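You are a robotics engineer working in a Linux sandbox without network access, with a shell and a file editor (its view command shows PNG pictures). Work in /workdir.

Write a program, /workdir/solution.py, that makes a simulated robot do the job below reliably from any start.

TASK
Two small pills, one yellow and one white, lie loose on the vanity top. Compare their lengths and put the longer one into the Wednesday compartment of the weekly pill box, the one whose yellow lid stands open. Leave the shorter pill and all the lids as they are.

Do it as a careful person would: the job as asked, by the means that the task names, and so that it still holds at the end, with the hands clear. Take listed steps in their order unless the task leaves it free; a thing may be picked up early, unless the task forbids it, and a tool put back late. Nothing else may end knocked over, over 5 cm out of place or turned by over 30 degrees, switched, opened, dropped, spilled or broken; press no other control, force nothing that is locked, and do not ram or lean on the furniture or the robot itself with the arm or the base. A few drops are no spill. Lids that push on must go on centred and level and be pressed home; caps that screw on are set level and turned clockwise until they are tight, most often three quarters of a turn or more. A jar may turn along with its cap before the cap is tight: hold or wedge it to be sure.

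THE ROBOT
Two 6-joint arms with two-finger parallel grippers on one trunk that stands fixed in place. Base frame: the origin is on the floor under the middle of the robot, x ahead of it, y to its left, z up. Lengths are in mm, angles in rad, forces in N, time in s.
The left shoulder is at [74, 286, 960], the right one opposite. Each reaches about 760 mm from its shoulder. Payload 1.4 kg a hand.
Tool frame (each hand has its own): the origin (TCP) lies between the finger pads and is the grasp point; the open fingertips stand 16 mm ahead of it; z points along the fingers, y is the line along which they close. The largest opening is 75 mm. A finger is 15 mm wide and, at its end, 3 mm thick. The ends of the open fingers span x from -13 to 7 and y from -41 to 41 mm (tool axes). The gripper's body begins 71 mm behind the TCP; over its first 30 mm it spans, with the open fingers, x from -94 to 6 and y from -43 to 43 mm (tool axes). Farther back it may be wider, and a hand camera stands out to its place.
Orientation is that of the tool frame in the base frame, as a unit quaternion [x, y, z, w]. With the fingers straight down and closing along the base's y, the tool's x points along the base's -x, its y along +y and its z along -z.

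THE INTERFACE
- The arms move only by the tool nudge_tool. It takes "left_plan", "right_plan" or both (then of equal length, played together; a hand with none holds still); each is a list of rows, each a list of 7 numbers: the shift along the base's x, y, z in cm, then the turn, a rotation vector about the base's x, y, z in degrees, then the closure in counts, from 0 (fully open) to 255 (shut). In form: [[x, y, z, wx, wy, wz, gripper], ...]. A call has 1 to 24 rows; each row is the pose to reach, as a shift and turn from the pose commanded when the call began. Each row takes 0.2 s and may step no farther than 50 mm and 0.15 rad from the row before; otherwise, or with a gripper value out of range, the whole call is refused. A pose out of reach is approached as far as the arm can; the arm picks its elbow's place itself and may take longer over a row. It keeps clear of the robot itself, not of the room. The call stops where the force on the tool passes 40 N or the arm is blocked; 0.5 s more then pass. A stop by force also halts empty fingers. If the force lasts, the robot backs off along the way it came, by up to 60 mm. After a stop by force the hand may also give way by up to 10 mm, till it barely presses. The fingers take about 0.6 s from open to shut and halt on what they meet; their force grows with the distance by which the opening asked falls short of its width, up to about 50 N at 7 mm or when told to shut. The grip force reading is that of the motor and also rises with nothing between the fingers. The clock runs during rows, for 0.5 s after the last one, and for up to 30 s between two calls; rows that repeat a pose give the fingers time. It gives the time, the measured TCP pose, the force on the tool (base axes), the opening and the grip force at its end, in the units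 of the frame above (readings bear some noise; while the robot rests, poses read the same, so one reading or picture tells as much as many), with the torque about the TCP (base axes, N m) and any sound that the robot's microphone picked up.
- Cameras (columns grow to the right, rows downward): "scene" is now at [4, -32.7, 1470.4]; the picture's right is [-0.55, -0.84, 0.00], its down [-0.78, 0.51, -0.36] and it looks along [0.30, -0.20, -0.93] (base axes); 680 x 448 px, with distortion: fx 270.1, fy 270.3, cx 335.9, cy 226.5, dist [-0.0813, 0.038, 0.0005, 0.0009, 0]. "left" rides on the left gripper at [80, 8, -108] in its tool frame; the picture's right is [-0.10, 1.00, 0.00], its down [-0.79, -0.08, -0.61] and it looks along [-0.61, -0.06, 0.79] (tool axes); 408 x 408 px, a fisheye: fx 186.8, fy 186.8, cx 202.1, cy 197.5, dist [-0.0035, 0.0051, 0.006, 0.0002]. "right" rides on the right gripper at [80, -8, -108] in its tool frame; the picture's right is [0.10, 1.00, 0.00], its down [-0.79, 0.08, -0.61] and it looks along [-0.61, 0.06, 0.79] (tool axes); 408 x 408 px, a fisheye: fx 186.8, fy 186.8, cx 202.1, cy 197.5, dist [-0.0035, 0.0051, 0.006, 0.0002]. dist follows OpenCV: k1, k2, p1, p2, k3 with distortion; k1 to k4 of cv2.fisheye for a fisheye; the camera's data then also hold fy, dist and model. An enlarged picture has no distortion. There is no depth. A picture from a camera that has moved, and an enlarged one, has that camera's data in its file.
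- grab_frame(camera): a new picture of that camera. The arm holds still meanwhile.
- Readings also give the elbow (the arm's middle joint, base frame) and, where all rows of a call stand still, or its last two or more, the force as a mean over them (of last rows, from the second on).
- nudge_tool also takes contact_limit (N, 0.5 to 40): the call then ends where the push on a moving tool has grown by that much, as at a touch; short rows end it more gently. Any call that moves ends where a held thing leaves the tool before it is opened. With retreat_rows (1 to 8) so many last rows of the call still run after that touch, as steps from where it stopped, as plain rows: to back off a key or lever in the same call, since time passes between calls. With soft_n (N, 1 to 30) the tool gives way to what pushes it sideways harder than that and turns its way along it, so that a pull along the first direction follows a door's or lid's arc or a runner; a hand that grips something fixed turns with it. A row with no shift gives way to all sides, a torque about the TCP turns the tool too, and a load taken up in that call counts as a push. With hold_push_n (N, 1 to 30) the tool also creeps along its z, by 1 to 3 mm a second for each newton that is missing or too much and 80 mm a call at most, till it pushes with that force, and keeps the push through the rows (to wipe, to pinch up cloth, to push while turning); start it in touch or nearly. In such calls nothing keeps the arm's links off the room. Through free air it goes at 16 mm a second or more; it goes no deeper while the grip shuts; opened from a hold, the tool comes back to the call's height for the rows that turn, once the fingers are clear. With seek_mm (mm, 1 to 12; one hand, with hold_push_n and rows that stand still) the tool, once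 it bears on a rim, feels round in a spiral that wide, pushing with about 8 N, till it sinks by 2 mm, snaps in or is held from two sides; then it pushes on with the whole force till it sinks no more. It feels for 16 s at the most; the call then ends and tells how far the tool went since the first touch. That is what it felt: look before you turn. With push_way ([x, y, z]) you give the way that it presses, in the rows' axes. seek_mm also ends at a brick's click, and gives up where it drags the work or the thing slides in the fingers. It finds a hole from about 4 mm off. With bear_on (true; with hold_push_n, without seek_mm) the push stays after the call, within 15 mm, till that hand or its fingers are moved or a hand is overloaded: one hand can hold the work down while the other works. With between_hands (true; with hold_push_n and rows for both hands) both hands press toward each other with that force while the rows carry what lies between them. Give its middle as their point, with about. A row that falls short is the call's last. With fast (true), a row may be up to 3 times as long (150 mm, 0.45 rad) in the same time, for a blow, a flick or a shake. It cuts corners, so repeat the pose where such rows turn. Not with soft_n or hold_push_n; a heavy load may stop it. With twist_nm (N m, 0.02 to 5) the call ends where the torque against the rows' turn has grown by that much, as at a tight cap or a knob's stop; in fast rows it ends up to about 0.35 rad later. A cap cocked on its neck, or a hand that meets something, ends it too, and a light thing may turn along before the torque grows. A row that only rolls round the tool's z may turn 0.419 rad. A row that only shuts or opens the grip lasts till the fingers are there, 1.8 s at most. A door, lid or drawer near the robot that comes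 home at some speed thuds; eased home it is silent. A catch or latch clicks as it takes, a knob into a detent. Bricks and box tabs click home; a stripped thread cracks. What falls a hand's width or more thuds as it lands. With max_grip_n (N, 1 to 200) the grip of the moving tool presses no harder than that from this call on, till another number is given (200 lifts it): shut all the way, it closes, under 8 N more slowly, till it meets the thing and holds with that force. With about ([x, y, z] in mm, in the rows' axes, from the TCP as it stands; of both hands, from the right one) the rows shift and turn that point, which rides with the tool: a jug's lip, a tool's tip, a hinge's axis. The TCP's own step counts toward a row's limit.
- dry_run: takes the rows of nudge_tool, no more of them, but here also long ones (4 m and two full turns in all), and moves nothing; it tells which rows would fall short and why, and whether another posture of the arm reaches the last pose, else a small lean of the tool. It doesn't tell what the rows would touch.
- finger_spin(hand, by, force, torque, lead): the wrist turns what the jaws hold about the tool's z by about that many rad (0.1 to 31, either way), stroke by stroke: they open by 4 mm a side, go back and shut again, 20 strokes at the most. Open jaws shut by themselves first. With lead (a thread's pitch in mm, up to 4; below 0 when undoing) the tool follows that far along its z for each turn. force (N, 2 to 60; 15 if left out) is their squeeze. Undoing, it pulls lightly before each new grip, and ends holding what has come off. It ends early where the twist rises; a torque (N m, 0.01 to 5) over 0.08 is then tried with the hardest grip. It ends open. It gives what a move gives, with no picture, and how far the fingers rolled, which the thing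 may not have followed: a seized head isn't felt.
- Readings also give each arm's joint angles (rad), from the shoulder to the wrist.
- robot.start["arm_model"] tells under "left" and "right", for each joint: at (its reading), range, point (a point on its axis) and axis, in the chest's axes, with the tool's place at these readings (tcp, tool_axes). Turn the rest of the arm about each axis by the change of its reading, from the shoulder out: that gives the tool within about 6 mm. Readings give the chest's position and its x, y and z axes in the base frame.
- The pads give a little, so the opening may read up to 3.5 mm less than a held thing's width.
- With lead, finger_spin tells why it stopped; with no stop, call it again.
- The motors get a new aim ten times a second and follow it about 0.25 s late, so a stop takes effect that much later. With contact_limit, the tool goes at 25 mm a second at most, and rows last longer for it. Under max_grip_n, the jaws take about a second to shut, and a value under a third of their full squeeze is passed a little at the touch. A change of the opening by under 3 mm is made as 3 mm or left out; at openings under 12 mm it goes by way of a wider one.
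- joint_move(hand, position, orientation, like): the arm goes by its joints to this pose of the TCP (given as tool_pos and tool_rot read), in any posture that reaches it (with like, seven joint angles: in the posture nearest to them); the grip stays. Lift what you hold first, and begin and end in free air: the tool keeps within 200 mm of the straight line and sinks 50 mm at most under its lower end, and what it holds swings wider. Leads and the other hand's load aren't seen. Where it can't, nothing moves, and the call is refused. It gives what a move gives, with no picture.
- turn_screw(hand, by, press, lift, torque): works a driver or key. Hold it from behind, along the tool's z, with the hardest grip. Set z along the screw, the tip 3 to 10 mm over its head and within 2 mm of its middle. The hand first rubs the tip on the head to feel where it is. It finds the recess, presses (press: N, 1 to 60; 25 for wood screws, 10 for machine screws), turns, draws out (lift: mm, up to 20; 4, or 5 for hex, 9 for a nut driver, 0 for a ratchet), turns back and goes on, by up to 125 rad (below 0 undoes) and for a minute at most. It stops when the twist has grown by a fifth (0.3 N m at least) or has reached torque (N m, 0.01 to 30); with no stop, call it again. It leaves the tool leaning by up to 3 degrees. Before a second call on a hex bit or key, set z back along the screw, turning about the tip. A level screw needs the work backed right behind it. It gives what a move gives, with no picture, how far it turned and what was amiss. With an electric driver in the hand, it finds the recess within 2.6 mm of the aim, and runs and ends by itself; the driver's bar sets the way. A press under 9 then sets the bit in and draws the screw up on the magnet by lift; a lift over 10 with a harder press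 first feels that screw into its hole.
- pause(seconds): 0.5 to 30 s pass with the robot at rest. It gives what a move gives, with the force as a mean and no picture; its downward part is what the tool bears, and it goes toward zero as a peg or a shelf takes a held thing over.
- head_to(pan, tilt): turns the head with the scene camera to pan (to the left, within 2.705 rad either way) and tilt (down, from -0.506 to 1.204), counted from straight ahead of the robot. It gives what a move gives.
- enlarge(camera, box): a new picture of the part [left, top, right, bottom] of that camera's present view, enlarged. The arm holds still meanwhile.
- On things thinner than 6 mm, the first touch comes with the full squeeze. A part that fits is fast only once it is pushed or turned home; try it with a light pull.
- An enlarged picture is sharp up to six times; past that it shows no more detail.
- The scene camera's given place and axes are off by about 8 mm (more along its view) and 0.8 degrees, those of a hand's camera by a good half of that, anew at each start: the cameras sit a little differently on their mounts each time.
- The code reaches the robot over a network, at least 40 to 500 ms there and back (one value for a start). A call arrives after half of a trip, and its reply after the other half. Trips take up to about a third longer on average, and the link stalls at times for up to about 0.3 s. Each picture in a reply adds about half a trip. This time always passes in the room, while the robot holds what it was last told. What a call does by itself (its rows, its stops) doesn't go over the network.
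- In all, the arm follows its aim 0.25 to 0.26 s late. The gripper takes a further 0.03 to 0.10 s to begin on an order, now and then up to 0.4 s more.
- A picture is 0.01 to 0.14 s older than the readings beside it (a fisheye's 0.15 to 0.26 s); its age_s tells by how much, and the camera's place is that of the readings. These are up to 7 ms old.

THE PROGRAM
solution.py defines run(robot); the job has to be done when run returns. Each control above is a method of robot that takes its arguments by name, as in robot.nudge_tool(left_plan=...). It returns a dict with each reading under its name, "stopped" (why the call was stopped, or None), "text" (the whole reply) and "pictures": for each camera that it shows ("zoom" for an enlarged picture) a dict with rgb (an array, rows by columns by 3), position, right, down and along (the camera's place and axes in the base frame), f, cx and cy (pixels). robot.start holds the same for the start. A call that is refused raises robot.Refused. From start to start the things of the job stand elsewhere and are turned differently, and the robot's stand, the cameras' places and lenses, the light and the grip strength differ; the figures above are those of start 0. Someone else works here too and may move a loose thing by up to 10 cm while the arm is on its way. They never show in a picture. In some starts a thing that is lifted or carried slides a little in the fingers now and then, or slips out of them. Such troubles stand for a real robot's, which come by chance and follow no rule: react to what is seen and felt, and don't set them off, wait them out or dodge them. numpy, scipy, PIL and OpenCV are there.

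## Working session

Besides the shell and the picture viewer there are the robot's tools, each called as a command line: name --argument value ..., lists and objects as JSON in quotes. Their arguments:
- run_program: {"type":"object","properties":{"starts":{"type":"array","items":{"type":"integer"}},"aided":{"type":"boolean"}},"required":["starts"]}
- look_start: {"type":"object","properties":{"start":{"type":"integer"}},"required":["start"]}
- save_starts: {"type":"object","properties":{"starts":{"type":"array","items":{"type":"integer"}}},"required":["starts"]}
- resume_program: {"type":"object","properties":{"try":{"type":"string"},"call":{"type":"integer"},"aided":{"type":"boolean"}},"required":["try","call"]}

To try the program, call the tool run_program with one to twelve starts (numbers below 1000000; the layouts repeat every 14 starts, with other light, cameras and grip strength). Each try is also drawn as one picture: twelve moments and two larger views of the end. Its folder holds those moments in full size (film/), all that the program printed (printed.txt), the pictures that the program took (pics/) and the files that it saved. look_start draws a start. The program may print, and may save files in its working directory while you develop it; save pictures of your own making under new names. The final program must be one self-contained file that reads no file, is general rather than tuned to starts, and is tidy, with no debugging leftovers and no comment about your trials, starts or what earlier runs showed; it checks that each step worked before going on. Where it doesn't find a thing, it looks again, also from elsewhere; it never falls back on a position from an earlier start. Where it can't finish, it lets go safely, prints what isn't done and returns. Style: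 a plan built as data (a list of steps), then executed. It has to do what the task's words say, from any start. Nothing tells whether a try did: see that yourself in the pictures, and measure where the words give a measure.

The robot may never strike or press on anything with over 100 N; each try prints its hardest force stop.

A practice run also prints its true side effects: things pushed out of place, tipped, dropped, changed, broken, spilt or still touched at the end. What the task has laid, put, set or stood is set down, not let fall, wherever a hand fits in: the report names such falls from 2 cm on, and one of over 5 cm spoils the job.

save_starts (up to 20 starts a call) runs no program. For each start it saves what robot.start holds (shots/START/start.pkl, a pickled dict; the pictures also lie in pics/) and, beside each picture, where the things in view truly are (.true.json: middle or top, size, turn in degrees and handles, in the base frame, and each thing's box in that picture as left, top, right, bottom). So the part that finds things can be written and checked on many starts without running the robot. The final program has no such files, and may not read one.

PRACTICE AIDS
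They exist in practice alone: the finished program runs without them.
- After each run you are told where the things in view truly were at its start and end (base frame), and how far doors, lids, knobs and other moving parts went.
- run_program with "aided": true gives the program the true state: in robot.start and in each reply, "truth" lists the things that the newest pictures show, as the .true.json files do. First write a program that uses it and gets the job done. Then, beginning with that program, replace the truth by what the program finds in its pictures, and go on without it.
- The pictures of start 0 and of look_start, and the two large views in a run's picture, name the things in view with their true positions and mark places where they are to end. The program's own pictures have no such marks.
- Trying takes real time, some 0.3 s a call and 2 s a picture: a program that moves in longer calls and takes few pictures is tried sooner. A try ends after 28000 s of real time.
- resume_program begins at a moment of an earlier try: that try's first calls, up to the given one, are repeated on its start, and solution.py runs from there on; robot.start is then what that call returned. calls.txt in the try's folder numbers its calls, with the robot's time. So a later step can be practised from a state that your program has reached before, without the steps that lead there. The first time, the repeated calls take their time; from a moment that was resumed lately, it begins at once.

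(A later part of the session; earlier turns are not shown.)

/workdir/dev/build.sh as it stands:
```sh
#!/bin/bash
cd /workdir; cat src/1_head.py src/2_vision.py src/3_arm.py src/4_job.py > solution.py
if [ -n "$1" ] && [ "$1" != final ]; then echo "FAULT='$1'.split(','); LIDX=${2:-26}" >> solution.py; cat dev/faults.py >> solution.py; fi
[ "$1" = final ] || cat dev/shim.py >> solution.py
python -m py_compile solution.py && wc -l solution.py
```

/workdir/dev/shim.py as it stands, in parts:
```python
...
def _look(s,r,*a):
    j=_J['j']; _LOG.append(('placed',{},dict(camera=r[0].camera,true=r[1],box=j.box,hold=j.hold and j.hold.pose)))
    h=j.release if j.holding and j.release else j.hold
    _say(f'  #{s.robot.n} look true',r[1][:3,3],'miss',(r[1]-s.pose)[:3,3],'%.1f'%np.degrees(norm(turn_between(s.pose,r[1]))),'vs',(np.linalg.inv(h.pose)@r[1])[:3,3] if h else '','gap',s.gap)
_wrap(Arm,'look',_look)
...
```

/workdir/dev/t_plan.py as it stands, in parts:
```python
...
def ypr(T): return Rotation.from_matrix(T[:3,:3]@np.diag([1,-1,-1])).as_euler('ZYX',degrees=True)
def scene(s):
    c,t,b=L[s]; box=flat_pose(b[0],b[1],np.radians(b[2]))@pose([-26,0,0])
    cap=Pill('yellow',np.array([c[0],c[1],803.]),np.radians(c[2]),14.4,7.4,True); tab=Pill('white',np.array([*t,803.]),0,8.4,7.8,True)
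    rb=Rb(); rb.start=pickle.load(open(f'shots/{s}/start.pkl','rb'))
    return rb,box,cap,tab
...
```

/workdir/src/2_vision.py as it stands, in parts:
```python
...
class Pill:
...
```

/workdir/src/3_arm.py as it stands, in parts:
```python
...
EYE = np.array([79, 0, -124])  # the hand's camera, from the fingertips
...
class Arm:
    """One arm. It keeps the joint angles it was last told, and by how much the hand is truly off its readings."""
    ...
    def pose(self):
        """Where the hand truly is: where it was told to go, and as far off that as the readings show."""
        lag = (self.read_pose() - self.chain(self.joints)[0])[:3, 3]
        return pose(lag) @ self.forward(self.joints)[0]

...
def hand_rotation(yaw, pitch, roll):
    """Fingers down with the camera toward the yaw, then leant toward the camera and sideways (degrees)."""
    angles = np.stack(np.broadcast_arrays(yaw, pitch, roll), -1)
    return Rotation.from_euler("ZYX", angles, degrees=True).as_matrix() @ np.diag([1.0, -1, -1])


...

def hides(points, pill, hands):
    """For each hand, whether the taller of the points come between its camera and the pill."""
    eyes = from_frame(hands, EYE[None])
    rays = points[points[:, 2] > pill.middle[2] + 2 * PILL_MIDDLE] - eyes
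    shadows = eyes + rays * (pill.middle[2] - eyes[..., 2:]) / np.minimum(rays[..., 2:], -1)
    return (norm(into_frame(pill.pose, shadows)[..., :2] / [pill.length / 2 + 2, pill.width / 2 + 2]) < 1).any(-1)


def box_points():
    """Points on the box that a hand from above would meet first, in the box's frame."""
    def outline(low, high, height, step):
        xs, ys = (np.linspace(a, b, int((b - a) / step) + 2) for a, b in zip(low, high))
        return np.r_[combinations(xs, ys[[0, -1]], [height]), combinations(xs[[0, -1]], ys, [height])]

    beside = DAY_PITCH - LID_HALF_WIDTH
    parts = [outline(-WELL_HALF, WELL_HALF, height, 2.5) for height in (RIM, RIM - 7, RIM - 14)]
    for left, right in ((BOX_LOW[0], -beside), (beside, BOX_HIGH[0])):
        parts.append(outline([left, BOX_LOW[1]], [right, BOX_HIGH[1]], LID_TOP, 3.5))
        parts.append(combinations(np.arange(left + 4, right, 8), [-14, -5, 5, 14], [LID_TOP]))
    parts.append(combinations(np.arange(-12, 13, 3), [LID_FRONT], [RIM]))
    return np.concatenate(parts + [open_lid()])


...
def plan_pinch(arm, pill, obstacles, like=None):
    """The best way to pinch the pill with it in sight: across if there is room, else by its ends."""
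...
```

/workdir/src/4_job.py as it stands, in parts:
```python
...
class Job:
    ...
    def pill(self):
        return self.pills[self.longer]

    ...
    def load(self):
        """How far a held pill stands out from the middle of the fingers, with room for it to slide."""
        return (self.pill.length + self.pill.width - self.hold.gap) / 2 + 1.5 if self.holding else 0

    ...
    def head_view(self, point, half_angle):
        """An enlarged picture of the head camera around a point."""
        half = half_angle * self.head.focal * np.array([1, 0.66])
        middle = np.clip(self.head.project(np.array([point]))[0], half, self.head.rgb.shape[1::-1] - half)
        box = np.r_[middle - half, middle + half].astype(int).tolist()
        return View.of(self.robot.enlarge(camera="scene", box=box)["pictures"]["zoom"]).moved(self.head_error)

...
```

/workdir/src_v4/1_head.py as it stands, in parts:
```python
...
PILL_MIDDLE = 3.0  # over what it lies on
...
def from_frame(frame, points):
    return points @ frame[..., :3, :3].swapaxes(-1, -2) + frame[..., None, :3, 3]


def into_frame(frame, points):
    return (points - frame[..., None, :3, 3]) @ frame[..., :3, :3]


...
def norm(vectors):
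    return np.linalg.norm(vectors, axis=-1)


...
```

run_program --starts '[0,1,2,8,11,13,6,9]'

```text
start 0: the program ran to its end; ended at 404 s after 171 calls; force stops 0; side effects: none; picture: runs/039_start0/film.png
truly, at the start (base frame, mm): Wednesday well top [461.0, -40.0, 802.0], turned -46.0 degrees; Monday lid middle [424.0, -4.0, 824.0], turned to -0.0 degrees (shut 0.0, open 125.0); Tuesday lid middle [442.0, -22.0, 824.0], turned to -0.0 degrees (shut 0.0, open 125.0); Wednesday lid middle [485.0, -18.0, 842.0], turned to 120.0 degrees (shut 0.0, open 125.0); Thursday lid middle [479.0, -60.0, 824.0], turned to -0.0 degrees (shut 0.0, open 125.0); pill box middle [479.0, -59.0, 811.0], turned -46.0 degrees; Friday lid middle [497.0, -78.0, 824.0], turned to -0.0 degrees (shut 0.0, open 125.0); Saturday lid middle [515.0, -97.0, 824.0], turned to -0.0 degrees (shut 0.0, open 125.0); Sunday lid middle [533.0, -116.0, 824.0], turned to -0.0 degrees (shut 0.0, open 125.0); nail brush middle [672.0, -361.0, 817.0], turned -86.0 degrees
truly, at the end (base frame, mm): Wednesday well top [461.0, -40.0, 802.0], turned -46.0 degrees; vitamin tablet middle [464.0, -177.0, 802.0], turned -94.0 degrees
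truly, parts that move: Monday lid turns from 0 (shut) to 125 (open) degrees: -0 at the start, -0 to -0 on the way, -0 at the end; Tuesday lid turns from 0 (shut) to 125 (open) degrees: -0 at the start, -0 to -0 on the way, -0 at the end; Wednesday lid turns from 0 (shut) to 125 (open) degrees: 120 at the start, 120 to 120 on the way, 120 at the end; Thursday lid turns from 0 (shut) to 125 (open) degrees: -0 at the start, -0 to -0 on the way, -0 at the end; Friday lid turns from 0 (shut) to 125 (open) degrees: -0 at the start, -0 to -0 on the way, -0 at the end; Saturday lid turns from 0 (shut) to 125 (open) degrees: -0 at the start, -0 to -0 on the way, -0 at the end; Sunday lid turns from 0 (shut) to 125 (open) degrees: -0 at the start, -0 to -0 on the way, -0 at the end; dental drawer slides from 0 (shut) to 380 (open) mm: 0 at the start, 0 to 0 on the way, 0 at the end
the white pill is 8 mm long, the yellow pill is 15 mm long
could not carry it to the Wednesday well: INJECTED
INJECTED lay at 132 0 0 7.9991279017267285
could not reach for the pill: the pill is no longer where it was
could not reach for the pill: the pill is no longer where it was
could not reach for the pill: the pill is no longer where it was
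not done: the longer pill has not been seen in the Wednesday well

start 1: the program ran to its end; ended at 266 s after 104 calls; force stops 0; side effects: none; picture: runs/039_start1/film.png
truly, at the start (base frame, mm): Wednesday well top [438.0, -4.0, 802.0], turned 33.0 degrees; Monday lid middle [395.0, -33.0, 824.0], turned to -0.0 degrees (shut 0.0, open 125.0); Wednesday lid middle [420.0, 24.0, 842.0], turned to 120.0 degrees (shut 0.0, open 125.0); Tuesday lid middle [417.0, -19.0, 824.0], turned to -0.0 degrees (shut 0.0, open 125.0); Thursday lid middle [460.0, 10.0, 824.0], turned to -0.0 degrees (shut 0.0, open 125.0); pill box middle [460.0, 10.0, 811.0], turned 33.0 degrees; Friday lid middle [482.0, 24.0, 824.0], turned to -0.0 degrees (shut 0.0, open 125.0); Saturday lid middle [504.0, 38.0, 824.0], turned to -0.0 degrees (shut 0.0, open 125.0); Sunday lid middle [526.0, 52.0, 824.0], turned to -0.0 degrees (shut 0.0, open 125.0); nail brush middle [686.0, -237.0, 817.0], turned -78.0 degrees; sponge middle [670.0, 13.0, 816.0]
truly, at the end (base frame, mm): fish oil capsule middle [436.0, 0.0, 807.0], turned -53.0 degrees; Wednesday well top [438.0, -4.0, 802.0], turned 33.0 degrees; vitamin tablet middle [455.0, -81.0, 802.0], turned -86.0 degrees; Monday lid middle [395.0, -33.0, 824.0], turned to -0.0 degrees (shut 0.0, open 125.0)
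truly, parts that move: Monday lid turns from 0 (shut) to 125 (open) degrees: -0 at the start, -0 to -0 on the way, -0 at the end; Wednesday lid turns from 0 (shut) to 125 (open) degrees: 120 at the start, 120 to 120 on the way, 120 at the end; Tuesday lid turns from 0 (shut) to 125 (open) degrees: -0 at the start, -0 to -0 on the way, -0 at the end; Thursday lid turns from 0 (shut) to 125 (open) degrees: -0 at the start, -0 to -0 on the way, -0 at the end; Friday lid turns from 0 (shut) to 125 (open) degrees: -0 at the start, -0 to -0 on the way, -0 at the end; Saturday lid turns from 0 (shut) to 125 (open) degrees: -0 at the start, -0 to -0 on the way, -0 at the end; Sunday lid turns from 0 (shut) to 125 (open) degrees: -0 at the start, -0 to -0 on the way, -0 at the end; dental drawer slides from 0 (shut) to 380 (open) mm: 0 at the start, 0 to 0 on the way, 0 at the end
the white pill is 8 mm long, the yellow pill is 15 mm long
could not carry it to the Wednesday well: INJECTED
INJECTED lay at 60 -39 90 8.167422204366577
done: the yellow pill is in the Wednesday well

start 2: the program ran to its end; ended at 238 s after 101 calls; force stops 0; side effects: none; picture: runs/039_start2/film.png
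truly, at the start (base frame, mm): Wednesday well top [441.0, -31.0, 802.0], turned 0.0 degrees; Monday lid middle [389.0, -32.0, 824.0], turned to -0.0 degrees (shut 0.0, open 125.0); Wednesday lid middle [441.0, 2.0, 842.0], turned to 120.0 degrees (shut 0.0, open 125.0); Tuesday lid middle [415.0, -32.0, 824.0], turned to -0.0 degrees (shut 0.0, open 125.0); Thursday lid middle [467.0, -31.0, 824.0], turned to -0.0 degrees (shut 0.0, open 125.0); pill box middle [467.0, -30.0, 811.0], turned 0.0 degrees; Friday lid middle [493.0, -31.0, 824.0], turned to -0.0 degrees (shut 0.0, open 125.0); Saturday lid middle [519.0, -31.0, 824.0], turned to -0.0 degrees (shut 0.0, open 125.0); Sunday lid middle [545.0, -31.0, 824.0], turned to -0.0 degrees (shut 0.0, open 125.0); nail brush middle [617.0, -303.0, 817.0], turned -86.0 degrees; toothbrush middle [673.0, -222.0, 808.0], turned 1.0 degrees; toothbrush middle [676.0, -182.0, 808.0], turned -12.0 degrees; dental drawer middle [509.0, -385.0, 650.0], slid to 0.0 (shut 0.0, open 380.0); sponge middle [636.0, -53.0, 816.0]; comb middle [653.0, -491.0, 802.0], turned -1.0 degrees
truly, at the end (base frame, mm): fish oil capsule middle [439.0, -38.0, 807.0], turned 90.0 degrees; Wednesday well top [441.0, -31.0, 802.0], turned 0.0 degrees; vitamin tablet middle [410.0, -116.0, 802.0], turned -94.0 degrees
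truly, parts that move: Monday lid turns from 0 (shut) to 125 (open) degrees: -0 at the start, -0 to -0 on the way, -0 at the end; Wednesday lid turns from 0 (shut) to 125 (open) degrees: 120 at the start, 120 to 120 on the way, 120 at the end; Tuesday lid turns from 0 (shut) to 125 (open) degrees: -0 at the start, -0 to -0 on the way, -0 at the end; Thursday lid turns from 0 (shut) to 125 (open) degrees: -0 at the start, -0 to -0 on the way, -0 at the end; Friday lid turns from 0 (shut) to 125 (open) degrees: -0 at the start, -0 to -0 on the way, -0 at the end; Saturday lid turns from 0 (shut) to 125 (open) degrees: -0 at the start, -0 to -0 on the way, -0 at the end; Sunday lid turns from 0 (shut) to 125 (open) degrees: -0 at the start, -0 to -0 on the way, -0 at the end; dental drawer slides from 0 (shut) to 380 (open) mm: 0 at the start, 0 to 0 on the way, 0 at the end
the white pill is 8 mm long, the yellow pill is 15 mm long
could not carry it to the Wednesday well: INJECTED
INJECTED lay at 50 -33 0 15.284423486782531
could not lay down what is held: the right arm stopped short (stopped in row 7 (right hand): the held thing left the tool; the commanded pose is now the measured one)
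done: the yellow pill is in the Wednesday well

start 8: the program ran to its end; ended at 250 s after 106 calls; force stops 0; side effects: none; picture: runs/039_start8/film.png
truly, at the start (base frame, mm): fish oil capsule middle [387.0, -9.0, 803.0], turned 33.0 degrees; Wednesday well top [485.0, -89.0, 802.0], turned -98.0 degrees; Sunday lid middle [469.0, -192.0, 824.0], turned to -0.0 degrees (shut 0.0, open 125.0); Saturday lid middle [473.0, -166.0, 824.0], turned to -0.0 degrees (shut 0.0, open 125.0); Friday lid middle [476.0, -140.0, 824.0], turned to -0.0 degrees (shut 0.0, open 125.0); Thursday lid middle [480.0, -115.0, 824.0], turned to -0.0 degrees (shut 0.0, open 125.0); pill box middle [481.0, -115.0, 811.0], turned -98.0 degrees; Tuesday lid middle [487.0, -63.0, 824.0], turned to -0.0 degrees (shut 0.0, open 125.0); Wednesday lid middle [517.0, -94.0, 842.0], turned to 120.0 degrees (shut 0.0, open 125.0); Monday lid middle [491.0, -37.0, 824.0], turned to -0.0 degrees (shut 0.0, open 125.0); nail brush middle [640.0, -253.0, 817.0], turned -79.0 degrees; sponge middle [626.0, -3.0, 816.0]; toothbrush middle [685.0, -165.0, 808.0], turned 8.0 degrees; toothbrush middle [683.0, -125.0, 808.0], turned -5.0 degrees
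truly, at the end (base frame, mm): fish oil capsule middle [475.0, -87.0, 807.0], turned -9.0 degrees; Wednesday well top [485.0, -89.0, 802.0], turned -98.0 degrees; Sunday lid middle [469.0, -192.0, 824.0], turned to 0.0 degrees (shut 0.0, open 125.0); Saturday lid middle [473.0, -166.0, 824.0], turned to 0.0 degrees (shut 0.0, open 125.0); Friday lid middle [476.0, -140.0, 824.0], turned to 0.0 degrees (shut 0.0, open 125.0); vitamin tablet middle [411.0, -96.0, 802.0], turned -87.0 degrees; Thursday lid middle [480.0, -114.0, 824.0], turned to -0.0 degrees (shut 0.0, open 125.0); pill box middle [481.0, -114.0, 811.0], turned -98.0 degrees
truly, parts that move: Sunday lid turns from 0 (shut) to 125 (open) degrees: -0 at the start, -0 to -0 on the way, 0 at the end; Saturday lid turns from 0 (shut) to 125 (open) degrees: -0 at the start, -0 to -0 on the way, 0 at the end; Friday lid turns from 0 (shut) to 125 (open) degrees: -0 at the start, -0 to -0 on the way, 0 at the end; Thursday lid turns from 0 (shut) to 125 (open) degrees: -0 at the start, -0 to -0 on the way, -0 at the end; Tuesday lid turns from 0 (shut) to 125 (open) degrees: -0 at the start, -0 to -0 on the way, -0 at the end; Wednesday lid turns from 0 (shut) to 125 (open) degrees: 120 at the start, 120 to 120 on the way, 120 at the end; Monday lid turns from 0 (shut) to 125 (open) degrees: -0 at the start, -0 to -0 on the way, -0 at the end; dental drawer slides from 0 (shut) to 380 (open) mm: 0 at the start, 0 to 0 on the way, 0 at the end
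the white pill is 8 mm long, the yellow pill is 15 mm long
could not carry it to the Wednesday well: INJECTED
INJECTED lay at -30 -38 60 7.990671624120376
done: the yellow pill is in the Wednesday well

start 11: the program ran to its end; ended at 222 s after 97 calls; force stops 0; side effects: none; picture: runs/039_start11/film.png
truly, at the start (base frame, mm): Wednesday well top [498.0, -131.0, 802.0], turned 105.0 degrees; Wednesday lid middle [466.0, -139.0, 842.0], turned to 120.0 degrees (shut 0.0, open 125.0); Monday lid middle [512.0, -181.0, 824.0], turned to -0.0 degrees (shut 0.0, open 125.0); Tuesday lid middle [505.0, -156.0, 824.0], turned to -0.0 degrees (shut 0.0, open 125.0); Thursday lid middle [492.0, -106.0, 824.0], turned to -0.0 degrees (shut 0.0, open 125.0); pill box middle [491.0, -106.0, 811.0], turned 105.0 degrees; Friday lid middle [485.0, -81.0, 824.0], turned to -0.0 degrees (shut 0.0, open 125.0); Saturday lid middle [479.0, -55.0, 824.0], turned to -0.0 degrees (shut 0.0, open 125.0); Sunday lid middle [472.0, -30.0, 824.0], turned to -0.0 degrees (shut 0.0, open 125.0); nail brush middle [610.0, -345.0, 817.0], turned -88.0 degrees; toothbrush middle [668.0, -265.0, 808.0], turned -1.0 degrees; toothbrush middle [673.0, -226.0, 808.0], turned -14.0 degrees; sponge middle [636.0, -96.0, 816.0]; dental drawer middle [499.0, -423.0, 650.0], slid to 0.0 (shut 0.0, open 380.0)
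truly, at the end (base frame, mm): fish oil capsule middle [489.0, -133.0, 807.0], turned -165.0 degrees; Wednesday well top [498.0, -131.0, 802.0], turned 105.0 degrees; vitamin tablet middle [409.0, -153.0, 802.0], turned -96.0 degrees; Wednesday lid middle [466.0, -139.0, 842.0], turned to 120.0 degrees (shut 0.0, open 125.0); Monday lid middle [512.0, -181.0, 824.0], turned to -0.0 degrees (shut 0.0, open 125.0); Tuesday lid middle [505.0, -156.0, 824.0], turned to -0.0 degrees (shut 0.0, open 125.0); nail brush middle [610.0, -345.0, 817.0], turned -88.0 degrees; dental drawer middle [499.0, -423.0, 650.0], slid to 0.0 (shut 0.0, open 380.0)
truly, parts that move: Wednesday lid turns from 0 (shut) to 125 (open) degrees: 120 at the start, 120 to 120 on the way, 120 at the end; Monday lid turns from 0 (shut) to 125 (open) degrees: -0 at the start, -0 to -0 on the way, -0 at the end; Tuesday lid turns from 0 (shut) to 125 (open) degrees: -0 at the start, -0 to -0 on the way, -0 at the end; Thursday lid turns from 0 (shut) to 125 (open) degrees: -0 at the start, -0 to -0 on the way, -0 at the end; Friday lid turns from 0 (shut) to 125 (open) degrees: -0 at the start, -0 to -0 on the way, -0 at the end; Saturday lid turns from 0 (shut) to 125 (open) degrees: -0 at the start, -0 to -0 on the way, -0 at the end; Sunday lid turns from 0 (shut) to 125 (open) degrees: -0 at the start, -0 to -0 on the way, -0 at the end; dental drawer slides from 0 (shut) to 380 (open) mm: 0 at the start, 0 to 0 on the way, 0 at the end
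the yellow pill is 15 mm long, the white pill is 9 mm long
could not carry it to the Wednesday well: INJECTED
INJECTED lay at -80 0 0 7.960192130538332
done: the yellow pill is in the Wednesday well

start 13: the program ran to its end; ended at 342 s after 128 calls; force stops 0; side effects: none; picture: runs/039_start13/film.png
truly, at the start (base frame, mm): Wednesday well top [511.0, 56.0, 802.0], turned -97.0 degrees; Sunday lid middle [497.0, -47.0, 824.0], turned to -0.0 degrees (shut 0.0, open 125.0); Monday lid middle [517.0, 108.0, 824.0], turned to -0.0 degrees (shut 0.0, open 125.0); Saturday lid middle [501.0, -21.0, 824.0], turned to -0.0 degrees (shut 0.0, open 125.0); Tuesday lid middle [514.0, 82.0, 824.0], turned to -0.0 degrees (shut 0.0, open 125.0); Friday lid middle [504.0, 5.0, 824.0], turned to -0.0 degrees (shut 0.0, open 125.0); Thursday lid middle [507.0, 30.0, 824.0], turned to -0.0 degrees (shut 0.0, open 125.0); Wednesday lid middle [544.0, 52.0, 842.0], turned to 120.0 degrees (shut 0.0, open 125.0); pill box middle [508.0, 30.0, 811.0], turned -97.0 degrees
truly, at the end (base frame, mm): fish oil capsule middle [502.0, 59.0, 807.0], turned 169.0 degrees; Wednesday well top [511.0, 55.0, 802.0], turned -97.0 degrees
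truly, parts that move: Sunday lid turns from 0 (shut) to 125 (open) degrees: -0 at the start, -0 to -0 on the way, -0 at the end; Monday lid turns from 0 (shut) to 125 (open) degrees: -0 at the start, -0 to -0 on the way, -0 at the end; Saturday lid turns from 0 (shut) to 125 (open) degrees: -0 at the start, -0 to -0 on the way, -0 at the end; Tuesday lid turns from 0 (shut) to 125 (open) degrees: -0 at the start, -0 to -0 on the way, -0 at the end; Friday lid turns from 0 (shut) to 125 (open) degrees: -0 at the start, -0 to -0 on the way, -0 at the end; Thursday lid turns from 0 (shut) to 125 (open) degrees: -0 at the start, -0 to -0 on the way, -0 at the end; Wednesday lid turns from 0 (shut) to 125 (open) degrees: 120 at the start, 120 to 120 on the way, 120 at the end; grooming drawer slides from 0 (shut) to 380 (open) mm: 0 at the start, 0 to 0 on the way, 0 at the end
the white pill is 9 mm long, the yellow pill is 15 mm long
could not carry it to the Wednesday well: INJECTED
INJECTED lay at 80 38 90 8.419123537330591
could not carry it to the Wednesday well: the right arm stopped short (stopped in row 13 (right hand): the held thing left the tool; the commanded pose is now the measured one)
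done: the yellow pill is in the Wednesday well

start 6: the program ran to its end; ended at 255 s after 109 calls; force stops 0; side effects: none; picture: runs/039_start6/film.png
truly, at the start (base frame, mm): Wednesday well top [473.0, -1.0, 802.0], turned 73.0 degrees; Wednesday lid middle [442.0, 8.0, 842.0], turned to 120.0 degrees (shut 0.0, open 125.0); Thursday lid middle [482.0, 23.0, 824.0], turned to -0.0 degrees (shut 0.0, open 125.0); Tuesday lid middle [467.0, -26.0, 824.0], turned to -0.0 degrees (shut 0.0, open 125.0); Friday lid middle [490.0, 48.0, 824.0], turned to -0.0 degrees (shut 0.0, open 125.0); Monday lid middle [459.0, -51.0, 824.0], turned to -0.0 degrees (shut 0.0, open 125.0); Saturday lid middle [497.0, 73.0, 824.0], turned to -0.0 degrees (shut 0.0, open 125.0); pill box middle [481.0, 23.0, 811.0], turned 73.0 degrees; Sunday lid middle [505.0, 98.0, 824.0], turned to -0.0 degrees (shut 0.0, open 125.0); nail brush middle [623.0, -284.0, 817.0], turned -81.0 degrees; toothbrush middle [671.0, -198.0, 808.0], turned 6.0 degrees; sponge middle [617.0, -34.0, 816.0]; toothbrush middle [670.0, -158.0, 808.0], turned -7.0 degrees; grooming drawer middle [511.0, 113.0, 650.0], slid to 0.0 (shut 0.0, open 380.0); dental drawer middle [524.0, -377.0, 650.0], slid to 0.0 (shut 0.0, open 380.0)
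truly, at the end (base frame, mm): fish oil capsule middle [468.0, 1.0, 807.0], turned -18.0 degrees; Wednesday well top [474.0, -1.0, 802.0], turned 73.0 degrees; vitamin tablet middle [399.0, -120.0, 802.0], turned -89.0 degrees; nail brush middle [623.0, -284.0, 817.0], turned -81.0 degrees; dental drawer middle [524.0, -377.0, 650.0], slid to 0.0 (shut 0.0, open 380.0); Monday lid middle [459.0, -51.0, 824.0], turned to -0.0 degrees (shut 0.0, open 125.0)
truly, parts that move: Wednesday lid turns from 0 (shut) to 125 (open) degrees: 120 at the start, 120 to 120 on the way, 120 at the end; Thursday lid turns from 0 (shut) to 125 (open) degrees: -0 at the start, -0 to -0 on the way, -0 at the end; Tuesday lid turns from 0 (shut) to 125 (open) degrees: -0 at the start, -0 to -0 on the way, -0 at the end; Friday lid turns from 0 (shut) to 125 (open) degrees: -0 at the start, -0 to -0 on the way, 0 at the end; Monday lid turns from 0 (shut) to 125 (open) degrees: -0 at the start, -0 to -0 on the way, -0 at the end; Saturday lid turns from 0 (shut) to 125 (open) degrees: -0 at the start, -0 to -0 on the way, -0 at the end; Sunday lid turns from 0 (shut) to 125 (open) degrees: -0 at the start, -0 to -0 on the way, 0 at the end; grooming drawer slides from 0 (shut) to 380 (open) mm: 0 at the start, 0 to 0 on the way, 0 at the end
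the white pill is 9 mm long, the yellow pill is 16 mm long
could not carry it to the Wednesday well: INJECTED
INJECTED lay at 0 -40 90 7.987092213866588
done: the yellow pill is in the Wednesday well

start 9: the program ran to its end; ended at 248 s after 111 calls; force stops 0; side effects: none; picture: runs/039_start9/film.png
truly, at the start (base frame, mm): Wednesday well top [499.0, 6.0, 802.0], turned 176.0 degrees; Sunday lid middle [395.0, 13.0, 824.0], turned to -0.0 degrees (shut 0.0, open 125.0); Saturday lid middle [421.0, 12.0, 824.0], turned to -0.0 degrees (shut 0.0, open 125.0); Friday lid middle [447.0, 10.0, 824.0], turned to -0.0 degrees (shut 0.0, open 125.0); Thursday lid middle [473.0, 8.0, 824.0], turned to -0.0 degrees (shut 0.0, open 125.0); Wednesday lid middle [496.0, -27.0, 842.0], turned to 120.0 degrees (shut 0.0, open 125.0); pill box middle [473.0, 7.0, 811.0], turned 176.0 degrees; Tuesday lid middle [525.0, 5.0, 824.0], turned to -0.0 degrees (shut 0.0, open 125.0); Monday lid middle [550.0, 3.0, 824.0], turned to -0.0 degrees (shut 0.0, open 125.0); sponge middle [666.0, -24.0, 816.0]; nail brush middle [674.0, -274.0, 817.0], turned -80.0 degrees
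truly, at the end (base frame, mm): fish oil capsule middle [497.0, 6.0, 807.0], turned 150.0 degrees; Wednesday well top [499.0, 6.0, 802.0], turned 176.0 degrees; vitamin tablet middle [449.0, -111.0, 802.0], turned -88.0 degrees
truly, parts that move: Sunday lid turns from 0 (shut) to 125 (open) degrees: -0 at the start, -0 to -0 on the way, -0 at the end; Saturday lid turns from 0 (shut) to 125 (open) degrees: -0 at the start, -0 to -0 on the way, -0 at the end; Friday lid turns from 0 (shut) to 125 (open) degrees: -0 at the start, -0 to -0 on the way, -0 at the end; Thursday lid turns from 0 (shut) to 125 (open) degrees: -0 at the start, -0 to -0 on the way, -0 at the end; Wednesday lid turns from 0 (shut) to 125 (open) degrees: 120 at the start, 120 to 120 on the way, 120 at the end; Tuesday lid turns from 0 (shut) to 125 (open) degrees: -0 at the start, -0 to -0 on the way, -0 at the end; Monday lid turns from 0 (shut) to 125 (open) degrees: -0 at the start, -0 to -0 on the way, -0 at the end; dental drawer slides from 0 (shut) to 380 (open) mm: 0 at the start, 0 to 0 on the way, 0 at the end
the white pill is 8 mm long, the yellow pill is 15 mm long
could not carry it to the Wednesday well: INJECTED
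INJECTED lay at 130 0 90 15.403487483687107
done: the yellow pill is in the Wednesday well
```

```bash
cd /workdir && grep -v "^==" runs/039_start0/dev.txt | sed 's/look true//; s/  */ /g' | cut -c1-160 | sed -n 16,52p; python - <<'E'
import sys,pickle,glob,numpy as np,cv2
L=pickle.load(open(f'runs/039_start0/log.pkl','rb')); n=0; P=[]
for k,kw,r in L[1:]:
    if k in('placed','survey'): continue
    n+=1
    if k=='enlarge' and kw['camera']!='scene' and n>55:
        im=r['pictures']['zoom']['rgb']; h,w=im.shape[:2]
        im=cv2.resize(im[int(.2*h):int(.8*h),int(.2*w):int(.8*w)],(300,300)).copy(); cv2.putText(im,f'#{n}',(4,16),0,.5,(255,0,0),2); P.append(im)
cv2.imwrite('pics/near.png',np.vstack([np.hstack(P[:5]),np.hstack(P[5:10])])[...,::-1])
E
```

```text
 #40 grip 0.0 -> 6.7 8.1
 SETBACK INJECTED
 #46 [ 558.3 -129.7 848.3] miss [-3.5 -0.9 -0.6] 0.8 vs [-11.4 -3.1 -45.2] gap 6.7
 #48 [ 560.7 -127.4 832.6] miss [-0.3 0.5 -0.4] 0.8 vs [ -7.2 0.2 -30.1] gap 6.7 box [467.6 -30.1] -45.7
 #50 [ 560.8 -126.9 829.6] miss [0.2 1.5 0.2] 0.3 vs [ -6.1 0.6 -27.3] gap 6.7 box [467.7 -30.2] -45.8
 #52 grip 11.7 -> 11.5 0.1
 box [466. -29.7] -45.7 ['w [ 468.6 -166.7 803. ] h59 8.3x7.5'] head [ 1.2 -0.1 -1.7]
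 #70 [463.5 -82.1 900.5] miss [-1.2 -2.6 -0.9] 0.4 vs [ 70.9 -36.6 -123.1] gap 11.5 box [465.8 -29.5] -45.9
 ['w [ 468.5 -166.7 803. ] h59 8.3x7.5']
 #73 [513.7 -30.2 900.4] miss [-1.1 0.6 -0.9] 0.3 vs [ 72.2 35.6 -123.4] gap 11.5 box [465.8 -29.5] -45.6
 ['w [ 468.3 -166.8 803. ] h59 8.3x7.5', 'y [ 561. -127.4 803. ] h126 15.2x8.0']
 right hold [ 564.3 -131.6 803.7] [126. 24. -7.] in box [171.5 24. -7. ] gap 8.0 open 16.0 score 6.3
 #76 grip 16.0 -> 15.5 0.1
 #77 [ 556.5 -133.9 891. ] miss [1. 3.8 2.1] 1.0 vs [-33. 2.3 -81.2] gap 15.5 box [466. -29.2] -45.8
 ['w [ 468.1 -166.8 803. ] h59 8.3x7.5']
 #80 [ 559.8 -133.4 836.9] miss [ 0.1 -1.2 -0.1] 0.5 vs [-14.9 -0.9 -30. ] gap 15.5 box [465.6 -29.1] -45.8
 ['w [ 468.2 -167.3 803. ] h59 8.3x7.5']
 #83 [ 560.9 -129.4 817.6] miss [-0.2 0.7 -0.3] 0.2 vs [ -4.7 0.3 -13.2] gap 15.5 box [465.6 -29.1] -45.7
 []
 #86 [ 561.3 -129.8 818.1] miss [-0.2 0.6 -0. ] 0.1 vs [ -5.5 0.4 -13.4] gap 15.5 box [465.6 -29.1] -45.7
 []
 #89 [ 560.7 -130.8 816.9] miss [-0.1 -0.1 0. ] 0.2 vs [ -5.3 -0.8 -12.3] gap 15.5 box [465.6 -29.1] -45.7
 []
 #92 [ 561.2 -130.8 816.4] miss [ 0.2 -0.4 0.1] 0.3 vs [ -5.4 -0.5 -11.6] gap 15.5 box [465.6 -29.1] -45.7
 []
 SETBACK the pill is no longer where it was
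 box [469.7 -31.9] -45.7 ['w [ 472.3 -168.8 803. ] h59 8.3x7.5'] head [ 2.5 -0.1 -3.8]
 #109 [473. -88.7 899. ] miss [ 4.3 -6.3 -1.8] 0.4 vs [ 39.4 -33.4 -126.9] gap 15.5 box [469.5 -31.8] -45.9
 ['w [ 472.1 -168.9 803. ] h59 8.3x7.5', 'y [ 564.2 -129.9 803. ] h133 15.2x8.0']
 right hold [ 566.4 -132.2 802.4] [132.8 24. 0. ] in box [178.7 24. 0. ] gap 8.0 open 16.0 score 11.9
 #113 [ 564.1 -128.1 886.3] miss [-1. 4.2 0.4] 0.5 vs [-30. 1.1 -78.5] gap 15.5 box [469.5 -31.4] -45.7
 ['w [ 471.8 -169.1 803. ] h59 8.3x7.5']
 #116 [ 566.1 -131. 836.1] miss [0.4 0.9 0.3] 0.3 vs [-12.7 0.6 -31.1] gap 15.5 box [469.2 -31.5] -45.6
 ['w [ 471.9 -169.4 803. ] h59 8.3x7.5']
 #118 [ 566. -132.8 816.2] miss [ 0.3 -0.3 -0.1] 0.2 vs [ -5.8 -0.7 -12.5] gap 15.5 box [469.2 -31.4] -45.6
 []
 #122 [ 566.3 -132.1 817.2] miss [ 0. -0.3 -0.4] 0.2 vs [ -5.9 0. -13.5] gap 15.5 box [469.3 -31.5] -45.6
```

View /workdir/pics/near.png

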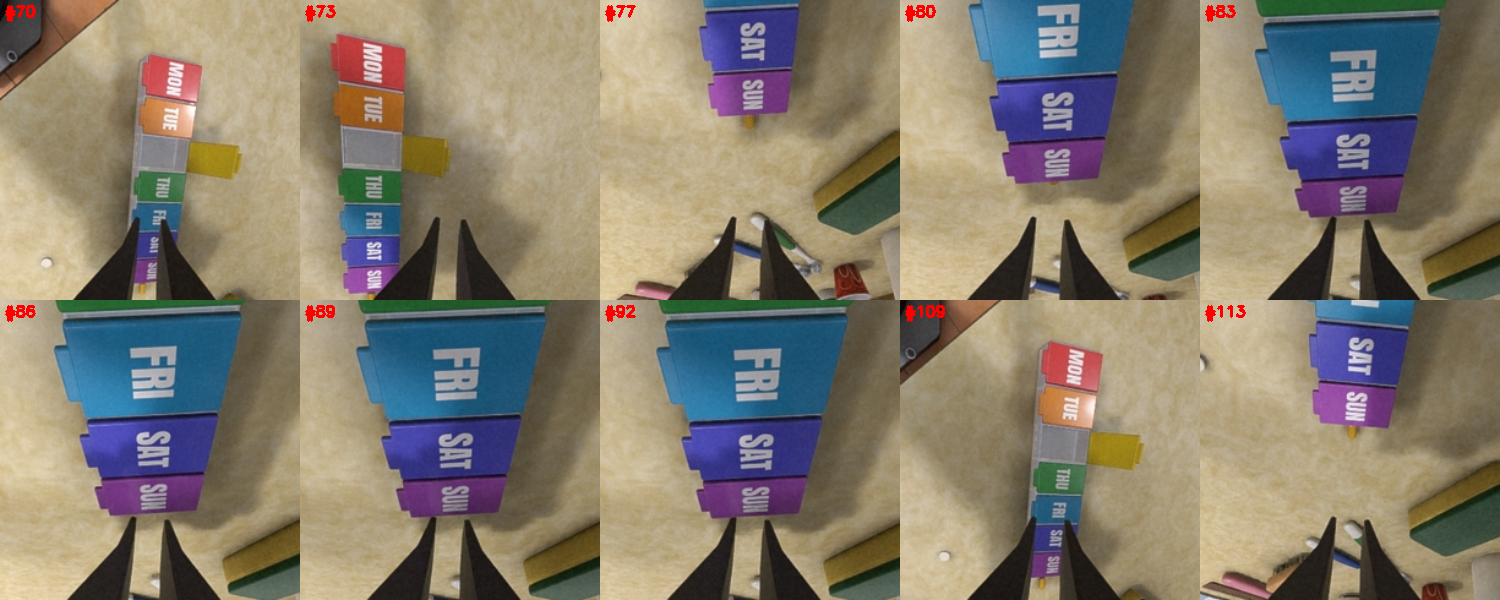

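```bash
cd /workdir && python - <<'E'
import sys,re; sys.path.insert(0,'dev')
s=open('src/3_arm.py').read()
a=s.index('def hides('); b=s.index('def box_points')
s=s[:a]+'''def hides(points, pill, hands):
    """For each hand, whether any of the points rises over the lines from its camera to the pill."""
    line = into_frame(pill.pose, from_frame(hands, EYE[None]))
    tall = into_frame(pill.pose, points[points[:, 2] > pill.middle[2] + 2 * PILL_MIDDLE])
    abreast = (tall * line)[..., :2].sum(-1) / norm(line[..., :2]) ** 2
    aside = tall - line * np.clip(abreast, 0, tall[:, 2] / line[..., 2])[..., None]
    return (norm(aside[..., :2] / [pill.length / 2 + 1, pill.width / 2 + 1]) < 1).any(-1)


'''+s[b:]
open('src/3_arm.py','w').write(s)
E
python - <<'E'
import sys; sys.path.insert(0,'/workdir/dev')
from t_plan import *
rb,box,cap,tab=scene(0); obs=from_frame(box,box_points())
cap=Pill('yellow',from_frame(box,np.array([[132,0,3.]]))[0],np.radians(134),15.2,8,True)
for yaw in (134,44,-46):
  print([hides(obs,cap,pose(cap.middle+[0,0,h],hand_rotation(yaw,p,0))) for p in (0,24) for h in (14,85,300)])
print(hides(obs[:0],tab,pose(tab.middle+[0,0,14],hand_rotation([0,90],0,0))))
g=plan_pinch(Arm(rb,'right'),cap,obs); print(ypr(g.pose),g.gap,g.score)
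E
python dev/t_hide.py | grep -v "^none\|^still"; dev/build.sh near
```

```text
[np.True_, np.True_, np.False_, np.True_, np.True_, np.True_]
[np.False_, np.False_, np.False_, np.False_, np.False_, np.False_]
[np.False_, np.False_, np.False_, np.False_, np.False_, np.False_]
[False False]
[134.   0.  -7.] 8.0 4.307118530561385
as laid out
0 same 15.2 15.2 t0.10
1 same 15.2 15.2 t0.14
2 same 15.2 15.2 t0.08
3 same 7.1 7.1 t0.11
4 same 2.8 2.8 t0.08
5 same 12.6 12.6 t0.12
6 same 15.2 15.2 t0.08
7 same 15.2 15.2 t0.03
8 same 15.0 15.0 t0.12
9 same 15.0 15.0 t0.09
10 same 13.4 13.4 t0.11
11 same 15.2 15.2 t0.04
12 same 15.2 15.2 t0.08
13 same 13.9 13.9 t0.12
237 near box; no pinch 22 hidden old 63 new 17
1312 solution.py
```

run_program --starts '[0,14]'

```text
start 0: the program ran to its end; ended at 323 s after 141 calls; force stops 0; side effects: none; picture: runs/040_start0/film.png
truly, at the start (base frame, mm): Wednesday well top [461.0, -40.0, 802.0], turned -46.0 degrees; Monday lid middle [424.0, -4.0, 824.0], turned to -0.0 degrees (shut 0.0, open 125.0); Tuesday lid middle [442.0, -22.0, 824.0], turned to -0.0 degrees (shut 0.0, open 125.0); Wednesday lid middle [485.0, -18.0, 842.0], turned to 120.0 degrees (shut 0.0, open 125.0); Thursday lid middle [479.0, -60.0, 824.0], turned to -0.0 degrees (shut 0.0, open 125.0); pill box middle [479.0, -59.0, 811.0], turned -46.0 degrees; Friday lid middle [497.0, -78.0, 824.0], turned to -0.0 degrees (shut 0.0, open 125.0); Saturday lid middle [515.0, -97.0, 824.0], turned to -0.0 degrees (shut 0.0, open 125.0); Sunday lid middle [533.0, -116.0, 824.0], turned to -0.0 degrees (shut 0.0, open 125.0); nail brush middle [672.0, -361.0, 817.0], turned -86.0 degrees
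truly, at the end (base frame, mm): fish oil capsule middle [455.0, -46.0, 807.0], turned 43.0 degrees; Wednesday well top [461.0, -40.0, 802.0], turned -46.0 degrees; vitamin tablet middle [464.0, -177.0, 802.0], turned -94.0 degrees
truly, parts that move: Monday lid turns from 0 (shut) to 125 (open) degrees: -0 at the start, -0 to -0 on the way, -0 at the end; Tuesday lid turns from 0 (shut) to 125 (open) degrees: -0 at the start, -0 to -0 on the way, -0 at the end; Wednesday lid turns from 0 (shut) to 125 (open) degrees: 120 at the start, 120 to 120 on the way, 120 at the end; Thursday lid turns from 0 (shut) to 125 (open) degrees: -0 at the start, -0 to -0 on the way, -0 at the end; Friday lid turns from 0 (shut) to 125 (open) degrees: -0 at the start, -0 to -0 on the way, -0 at the end; Saturday lid turns from 0 (shut) to 125 (open) degrees: -0 at the start, -0 to -0 on the way, -0 at the end; Sunday lid turns from 0 (shut) to 125 (open) degrees: -0 at the start, -0 to -0 on the way, -0 at the end; dental drawer slides from 0 (shut) to 380 (open) mm: 0 at the start, 0 to 0 on the way, 0 at the end
the white pill is 8 mm long, the yellow pill is 15 mm long
could not reach for the pill: the pill is no longer where it was
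could not carry it to the Wednesday well: INJECTED
INJECTED lay at 132 0 0 8.02774270989558
done: the yellow pill is in the Wednesday well

start 14: the program ran to its end; ended at 268 s after 114 calls; force stops 0; side effects: none; picture: runs/040_start14/film.png
truly, at the start (base frame, mm): Wednesday well top [461.0, -40.0, 802.0], turned -46.0 degrees; Monday lid middle [424.0, -4.0, 824.0], turned to -0.0 degrees (shut 0.0, open 125.0); Tuesday lid middle [442.0, -22.0, 824.0], turned to -0.0 degrees (shut 0.0, open 125.0); Wednesday lid middle [485.0, -18.0, 842.0], turned to 120.0 degrees (shut 0.0, open 125.0); Friday lid middle [497.0, -78.0, 824.0], turned to -0.0 degrees (shut 0.0, open 125.0); Thursday lid middle [479.0, -60.0, 824.0], turned to -0.0 degrees (shut 0.0, open 125.0); Saturday lid middle [515.0, -97.0, 824.0], turned to -0.0 degrees (shut 0.0, open 125.0); Sunday lid middle [533.0, -116.0, 824.0], turned to -0.0 degrees (shut 0.0, open 125.0); pill box middle [479.0, -59.0, 811.0], turned -46.0 degrees; nail brush middle [672.0, -361.0, 817.0], turned -86.0 degrees; sponge middle [688.0, -111.0, 816.0]; toothbrush middle [730.0, -239.0, 808.0], turned -12.0 degrees; toothbrush middle [728.0, -279.0, 808.0], turned 1.0 degrees
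truly, at the end (base frame, mm): fish oil capsule middle [464.0, -38.0, 807.0], turned 44.0 degrees; Wednesday well top [461.0, -40.0, 802.0], turned -46.0 degrees; vitamin tablet middle [464.0, -177.0, 802.0], turned -94.0 degrees; Sunday lid middle [533.0, -116.0, 824.0], turned to -0.0 degrees (shut 0.0, open 125.0); Saturday lid middle [515.0, -97.0, 824.0], turned to -0.0 degrees (shut 0.0, open 125.0)
truly, parts that move: Monday lid turns from 0 (shut) to 125 (open) degrees: -0 at the start, -0 to -0 on the way, -0 at the end; Tuesday lid turns from 0 (shut) to 125 (open) degrees: -0 at the start, -0 to -0 on the way, -0 at the end; Wednesday lid turns from 0 (shut) to 125 (open) degrees: 120 at the start, 120 to 120 on the way, 120 at the end; Friday lid turns from 0 (shut) to 125 (open) degrees: -0 at the start, -0 to -0 on the way, -0 at the end; Thursday lid turns from 0 (shut) to 125 (open) degrees: -0 at the start, -0 to -0 on the way, -0 at the end; Saturday lid turns from 0 (shut) to 125 (open) degrees: -0 at the start, -0 to -0 on the way, -0 at the end; Sunday lid turns from 0 (shut) to 125 (open) degrees: -0 at the start, -0 to -0 on the way, -0 at the end; dental drawer slides from 0 (shut) to 380 (open) mm: 0 at the start, 0 to 0 on the way, 0 at the end
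the white pill is 8 mm long, the yellow pill is 15 mm long
could not carry it to the Wednesday well: INJECTED
INJECTED lay at 132 0 0 8.095622639046441
done: the yellow pill is in the Wednesday well
```

```bash
cd /workdir && grep -v "^==" runs/040_start0/dev.txt | sed 's/look true//; s/  */ /g' | cut -c1-160 | sed -n 1,22p
```

```text
 box [467.9 -30.7] -45.7 ['w [ 470.5 -167.6 803. ] h68 8.4x7.5', 'y [ 373.2 -153.7 803. ] h12 15.2x8.0'] head [ 1.8 -0.1 -2.7]
 right hold [ 373.2 -153.7 800. ] [-167.7 0. 0. ] in box [-122. 0. 0.] gap 8.0 open 16.0 score 15.2
 tips [-3.7 -0.7 6.4]
 #25 grip 16.0 -> 15.9 0.1
 #26 [ 383.4 -148.6 884.3] miss [11. 5.3 0.4] 7.5 vs [-11. 2.8 -84.3] gap 15.9 box [467.7 -30.3] -46.1
 ['w [ 470.7 -167.4 803. ] h68 8.4x7.5', 'y [ 373.4 -153.5 803. ] h14 15.2x8.0']
 #30 [ 371.4 -153.9 831.2] miss [-0.5 0.2 0.4] 0.2 vs [ 2. 0.1 -31.2] gap 15.9 box [468.1 -30.2] -44.3
 []
 #32 [ 373.3 -154.2 831.2] miss [ 0.5 -0.6 0.3] 0.2 vs [ 0.2 -0.6 -31.2] gap 15.9 box [468.4 -29.7] -43.9
 []
 #34 [ 372.7 -154. 831.7] miss [ 0. -0.1 0.1] 0.3 vs [ 0.7 -0.3 -31.7] gap 15.9 box [468.5 -29.6] -43.8
 []
 #36 [ 372.4 -154.2 831.1] miss [ 0. -0.1 -0.2] 0.1 vs [ 1.1 -0.5 -31.1] gap 15.9 box [468.7 -29.6] -43.7
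 []
 SETBACK the pill is no longer where it was
 box [465.9 -29.7] -45.8 ['w [ 468.6 -166.6 803. ] h68 8.4x7.5', 'y [ 433.6 -169.5 803. ] h9 15.2x8.0'] head [ 1.1 -0.1 -1.7]
 right hold [ 433.6 -169.5 800. ] [-171.1 0. 0. ] in box [-125.3 0. 0. ] gap 8.0 open 16.0 score 15.2
 #53 [ 430.3 -167.1 884.3] miss [-2.3 2.4 -0.3] 0.4 vs [ 2.9 2.9 -84.3] gap 15.9 box [465.5 -29.4] -46.0
 ['w [ 468.5 -166.5 803. ] h68 8.4x7.5', 'y [ 433.6 -169.3 803. ] h11 15.2x8.0']
 #56 [ 433.3 -169.3 830.8] miss [0. 0.2 0.1] 0.1 vs [ 0.3 0.1 -30.8] gap 15.9 box [465.2 -29.7] -45.2
 ['w [ 468.5 -166.5 803. ] h68 8.4x7.5', 'y [ 433.7 -169.2 803. ] h10 15.2x8.0']
 #59 [ 434.2 -169.2 814. ] miss [0.2 0. 0.3] 0.2 vs [ -0.5 -0.1 -14. ] gap 15.9 box [464.9 -29.1] -45.0
```

```bash
cd /workdir && dev/build.sh final && cp solution.py final_v3.py && rm -rf src_v4 && cp -r src src_v4 && diff final_v2.py final_v3.py; awk 'length>120' solution.py; (python -m pyflakes solution.py 2>&1 | head); grep -n "open(\|pickle\|INJECT\|FAULT" solution.py
python - <<'E'
import random
random.seed(20270103)
used=set()
out=[]
for rep in range(2):
    order=list(range(14)); random.shuffle(order)
    for l in order: out.append(random.randrange(15000,70000)*14+l)
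print(out,[o%14 for o in out])
E
```

```text
1208 solution.py
348a349,357
>     @property
>     def pose(self):
>         return pose(self.middle, Rotation.from_euler("z", self.heading).as_matrix())
> 
>     def seen_as(self, sighting):
>         """This pill where it has been seen again; a round one shows no heading."""
>         heading = sighting.heading if self.length > 1.3 * self.width else self.heading
>         return replace(self, middle=sighting.middle, heading=heading)
> 
440c449,450
<         alike = (saturation < 0.25) & (value > 1.25 * np.median(value[inside]))
---
>         warm = blur(tints(top.rgb)[1], 1)
>         alike = (warm > np.median(warm[inside]) + 0.07) & (saturation < 0.25) & (value > 0.9 * np.median(value[inside]))
482a493
> EYE = np.array([79, 0, -124])  # the hand's camera, from the fingertips
485c496
< ELBOW_ROOM = np.array([0.1, 0.1, 0.5, 0.1, 0.15, 0.12])  # kept to the ends of the joints' ranges
---
> ELBOW_ROOM = np.array([0.1, 0.1, 0.7, 0.1, 0.15, 0.12])  # kept to the ends of the joints' ranges
598c609,610
<             if self.reading["stopped"] or norm((self.read_pose() - tools[-1])[:3, 3]) > 25:
---
>             short = "out of reach" in self.reading["text"] or norm((self.read_pose() - tools[-1])[:3, 3]) > 25
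>             if short or self.reading["stopped"]:
702a715,723
> def hides(points, pill, hands):
>     """For each hand, whether any of the points rises over the lines from its camera to the pill."""
>     line = into_frame(pill.pose, from_frame(hands, EYE[None]))
>     tall = into_frame(pill.pose, points[points[:, 2] > pill.middle[2] + 2 * PILL_MIDDLE])
>     abreast = (tall * line)[..., :2].sum(-1) / norm(line[..., :2]) ** 2
>     aside = tall - line * np.clip(abreast, 0, tall[:, 2] / line[..., 2])[..., None]
>     return (norm(aside[..., :2] / [pill.length / 2 + 1, pill.width / 2 + 1]) < 1).any(-1)
> 
> 
723,724c744
<     turn = Rotation.from_euler("z", pill.heading).as_matrix()
<     return from_frame(pose(pill.middle, turn), np.r_[outline, [[0, 0, PILL_MIDDLE]]])
---
>     return from_frame(pill.pose, np.r_[outline, [[0, 0, PILL_MIDDLE]]])
752c772
<     """The best way to pinch the pill: across if there is room, else by its ends."""
---
>     """The best way to pinch the pill with it in sight: across if there is room, else by its ends."""
764c784,785
<               - np.where(skew == 90, 4.5, 0.1 * abs(skew)) - 0.5 * abs(offset) * (1 + pitch / 15))
---
>               - np.where(skew == 90, 4.5, 0.1 * abs(skew)) - 0.5 * abs(offset) * (1 + pitch / 15)
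>               - 7 * hides(near, pill, raised(hands, 14)))
795c816
<     hands = pose(point - 250 * sight - rotation @ [79, 0, -124], rotation)
---
>     hands = pose(point - 250 * sight - rotation @ EYE, rotation)
862a884,888
>     def ought_to_see_pill(self):
>         """Whether the hand's camera has a free line to the pill, at not too flat an angle."""
>         line = from_frame(self.arm.pose, EYE[None])[0] - self.pill.middle
>         return norm(line[:2]) < 1.3 * line[2] and not hides(self.obstacles(), self.pill, self.arm.pose)
> 
896a923,925
>         for other in self.arms:
>             if not other.bend.any():  # until it has looked itself, it is taken to be off the chart by as much
>                 other.shift[:2] = (true - self.arm.read_pose() @ TIP)[:2, 3]
905c934
<         return [replace(known, middle=pill.middle, heading=pill.heading) for pill, known in pairs
---
>         return [known.seen_as(pill) for pill, known in pairs
1028,1029c1057,1058
<         if not any(pinches) or not any(releases):
<             raise Setback("neither hand can take the pill to the well")
---
>         if not any(pinches):
>             raise Setback("neither hand gets at the pill")
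1058c1087,1088
<                 unseen = 0 if self.longer in self.spot_pills(self.look()[0]) else unseen + 1
---
>                 seen = self.longer in self.spot_pills(self.look()[0])
>                 unseen = unseen + 1 if self.ought_to_see_pill() and not seen else 0
1073c1103
<         for _ in range(5):
---
>         for tries in range(5):
1077c1107
<             if abs(along) < 2.5 and abs(across) < 2 and arm.pose[2, 3] < hold.pose[2, 3] + 2:
---
>             if abs(along) < 2.5 and abs(across) < 2 and arm.pose[2, 3] < hold.pose[2, 3] + 2 + 0.75 * tries:
python3.13: No module named pyflakes
[449168, 878289, 435653, 765912, 234013, 306565, 631814, 241748, 780672, 548557, 907552, 935863, 652790, 722145, 535093, 668889, 734040, 310618, 637978, 963328, 863185, 276657, 274866, 652309, 545575, 679890, 905203, 909352] [6, 13, 1, 0, 3, 7, 8, 10, 4, 9, 2, 5, 12, 11, 13, 11, 6, 0, 12, 2, 1, 3, 4, 7, 9, 8, 5, 10]
```

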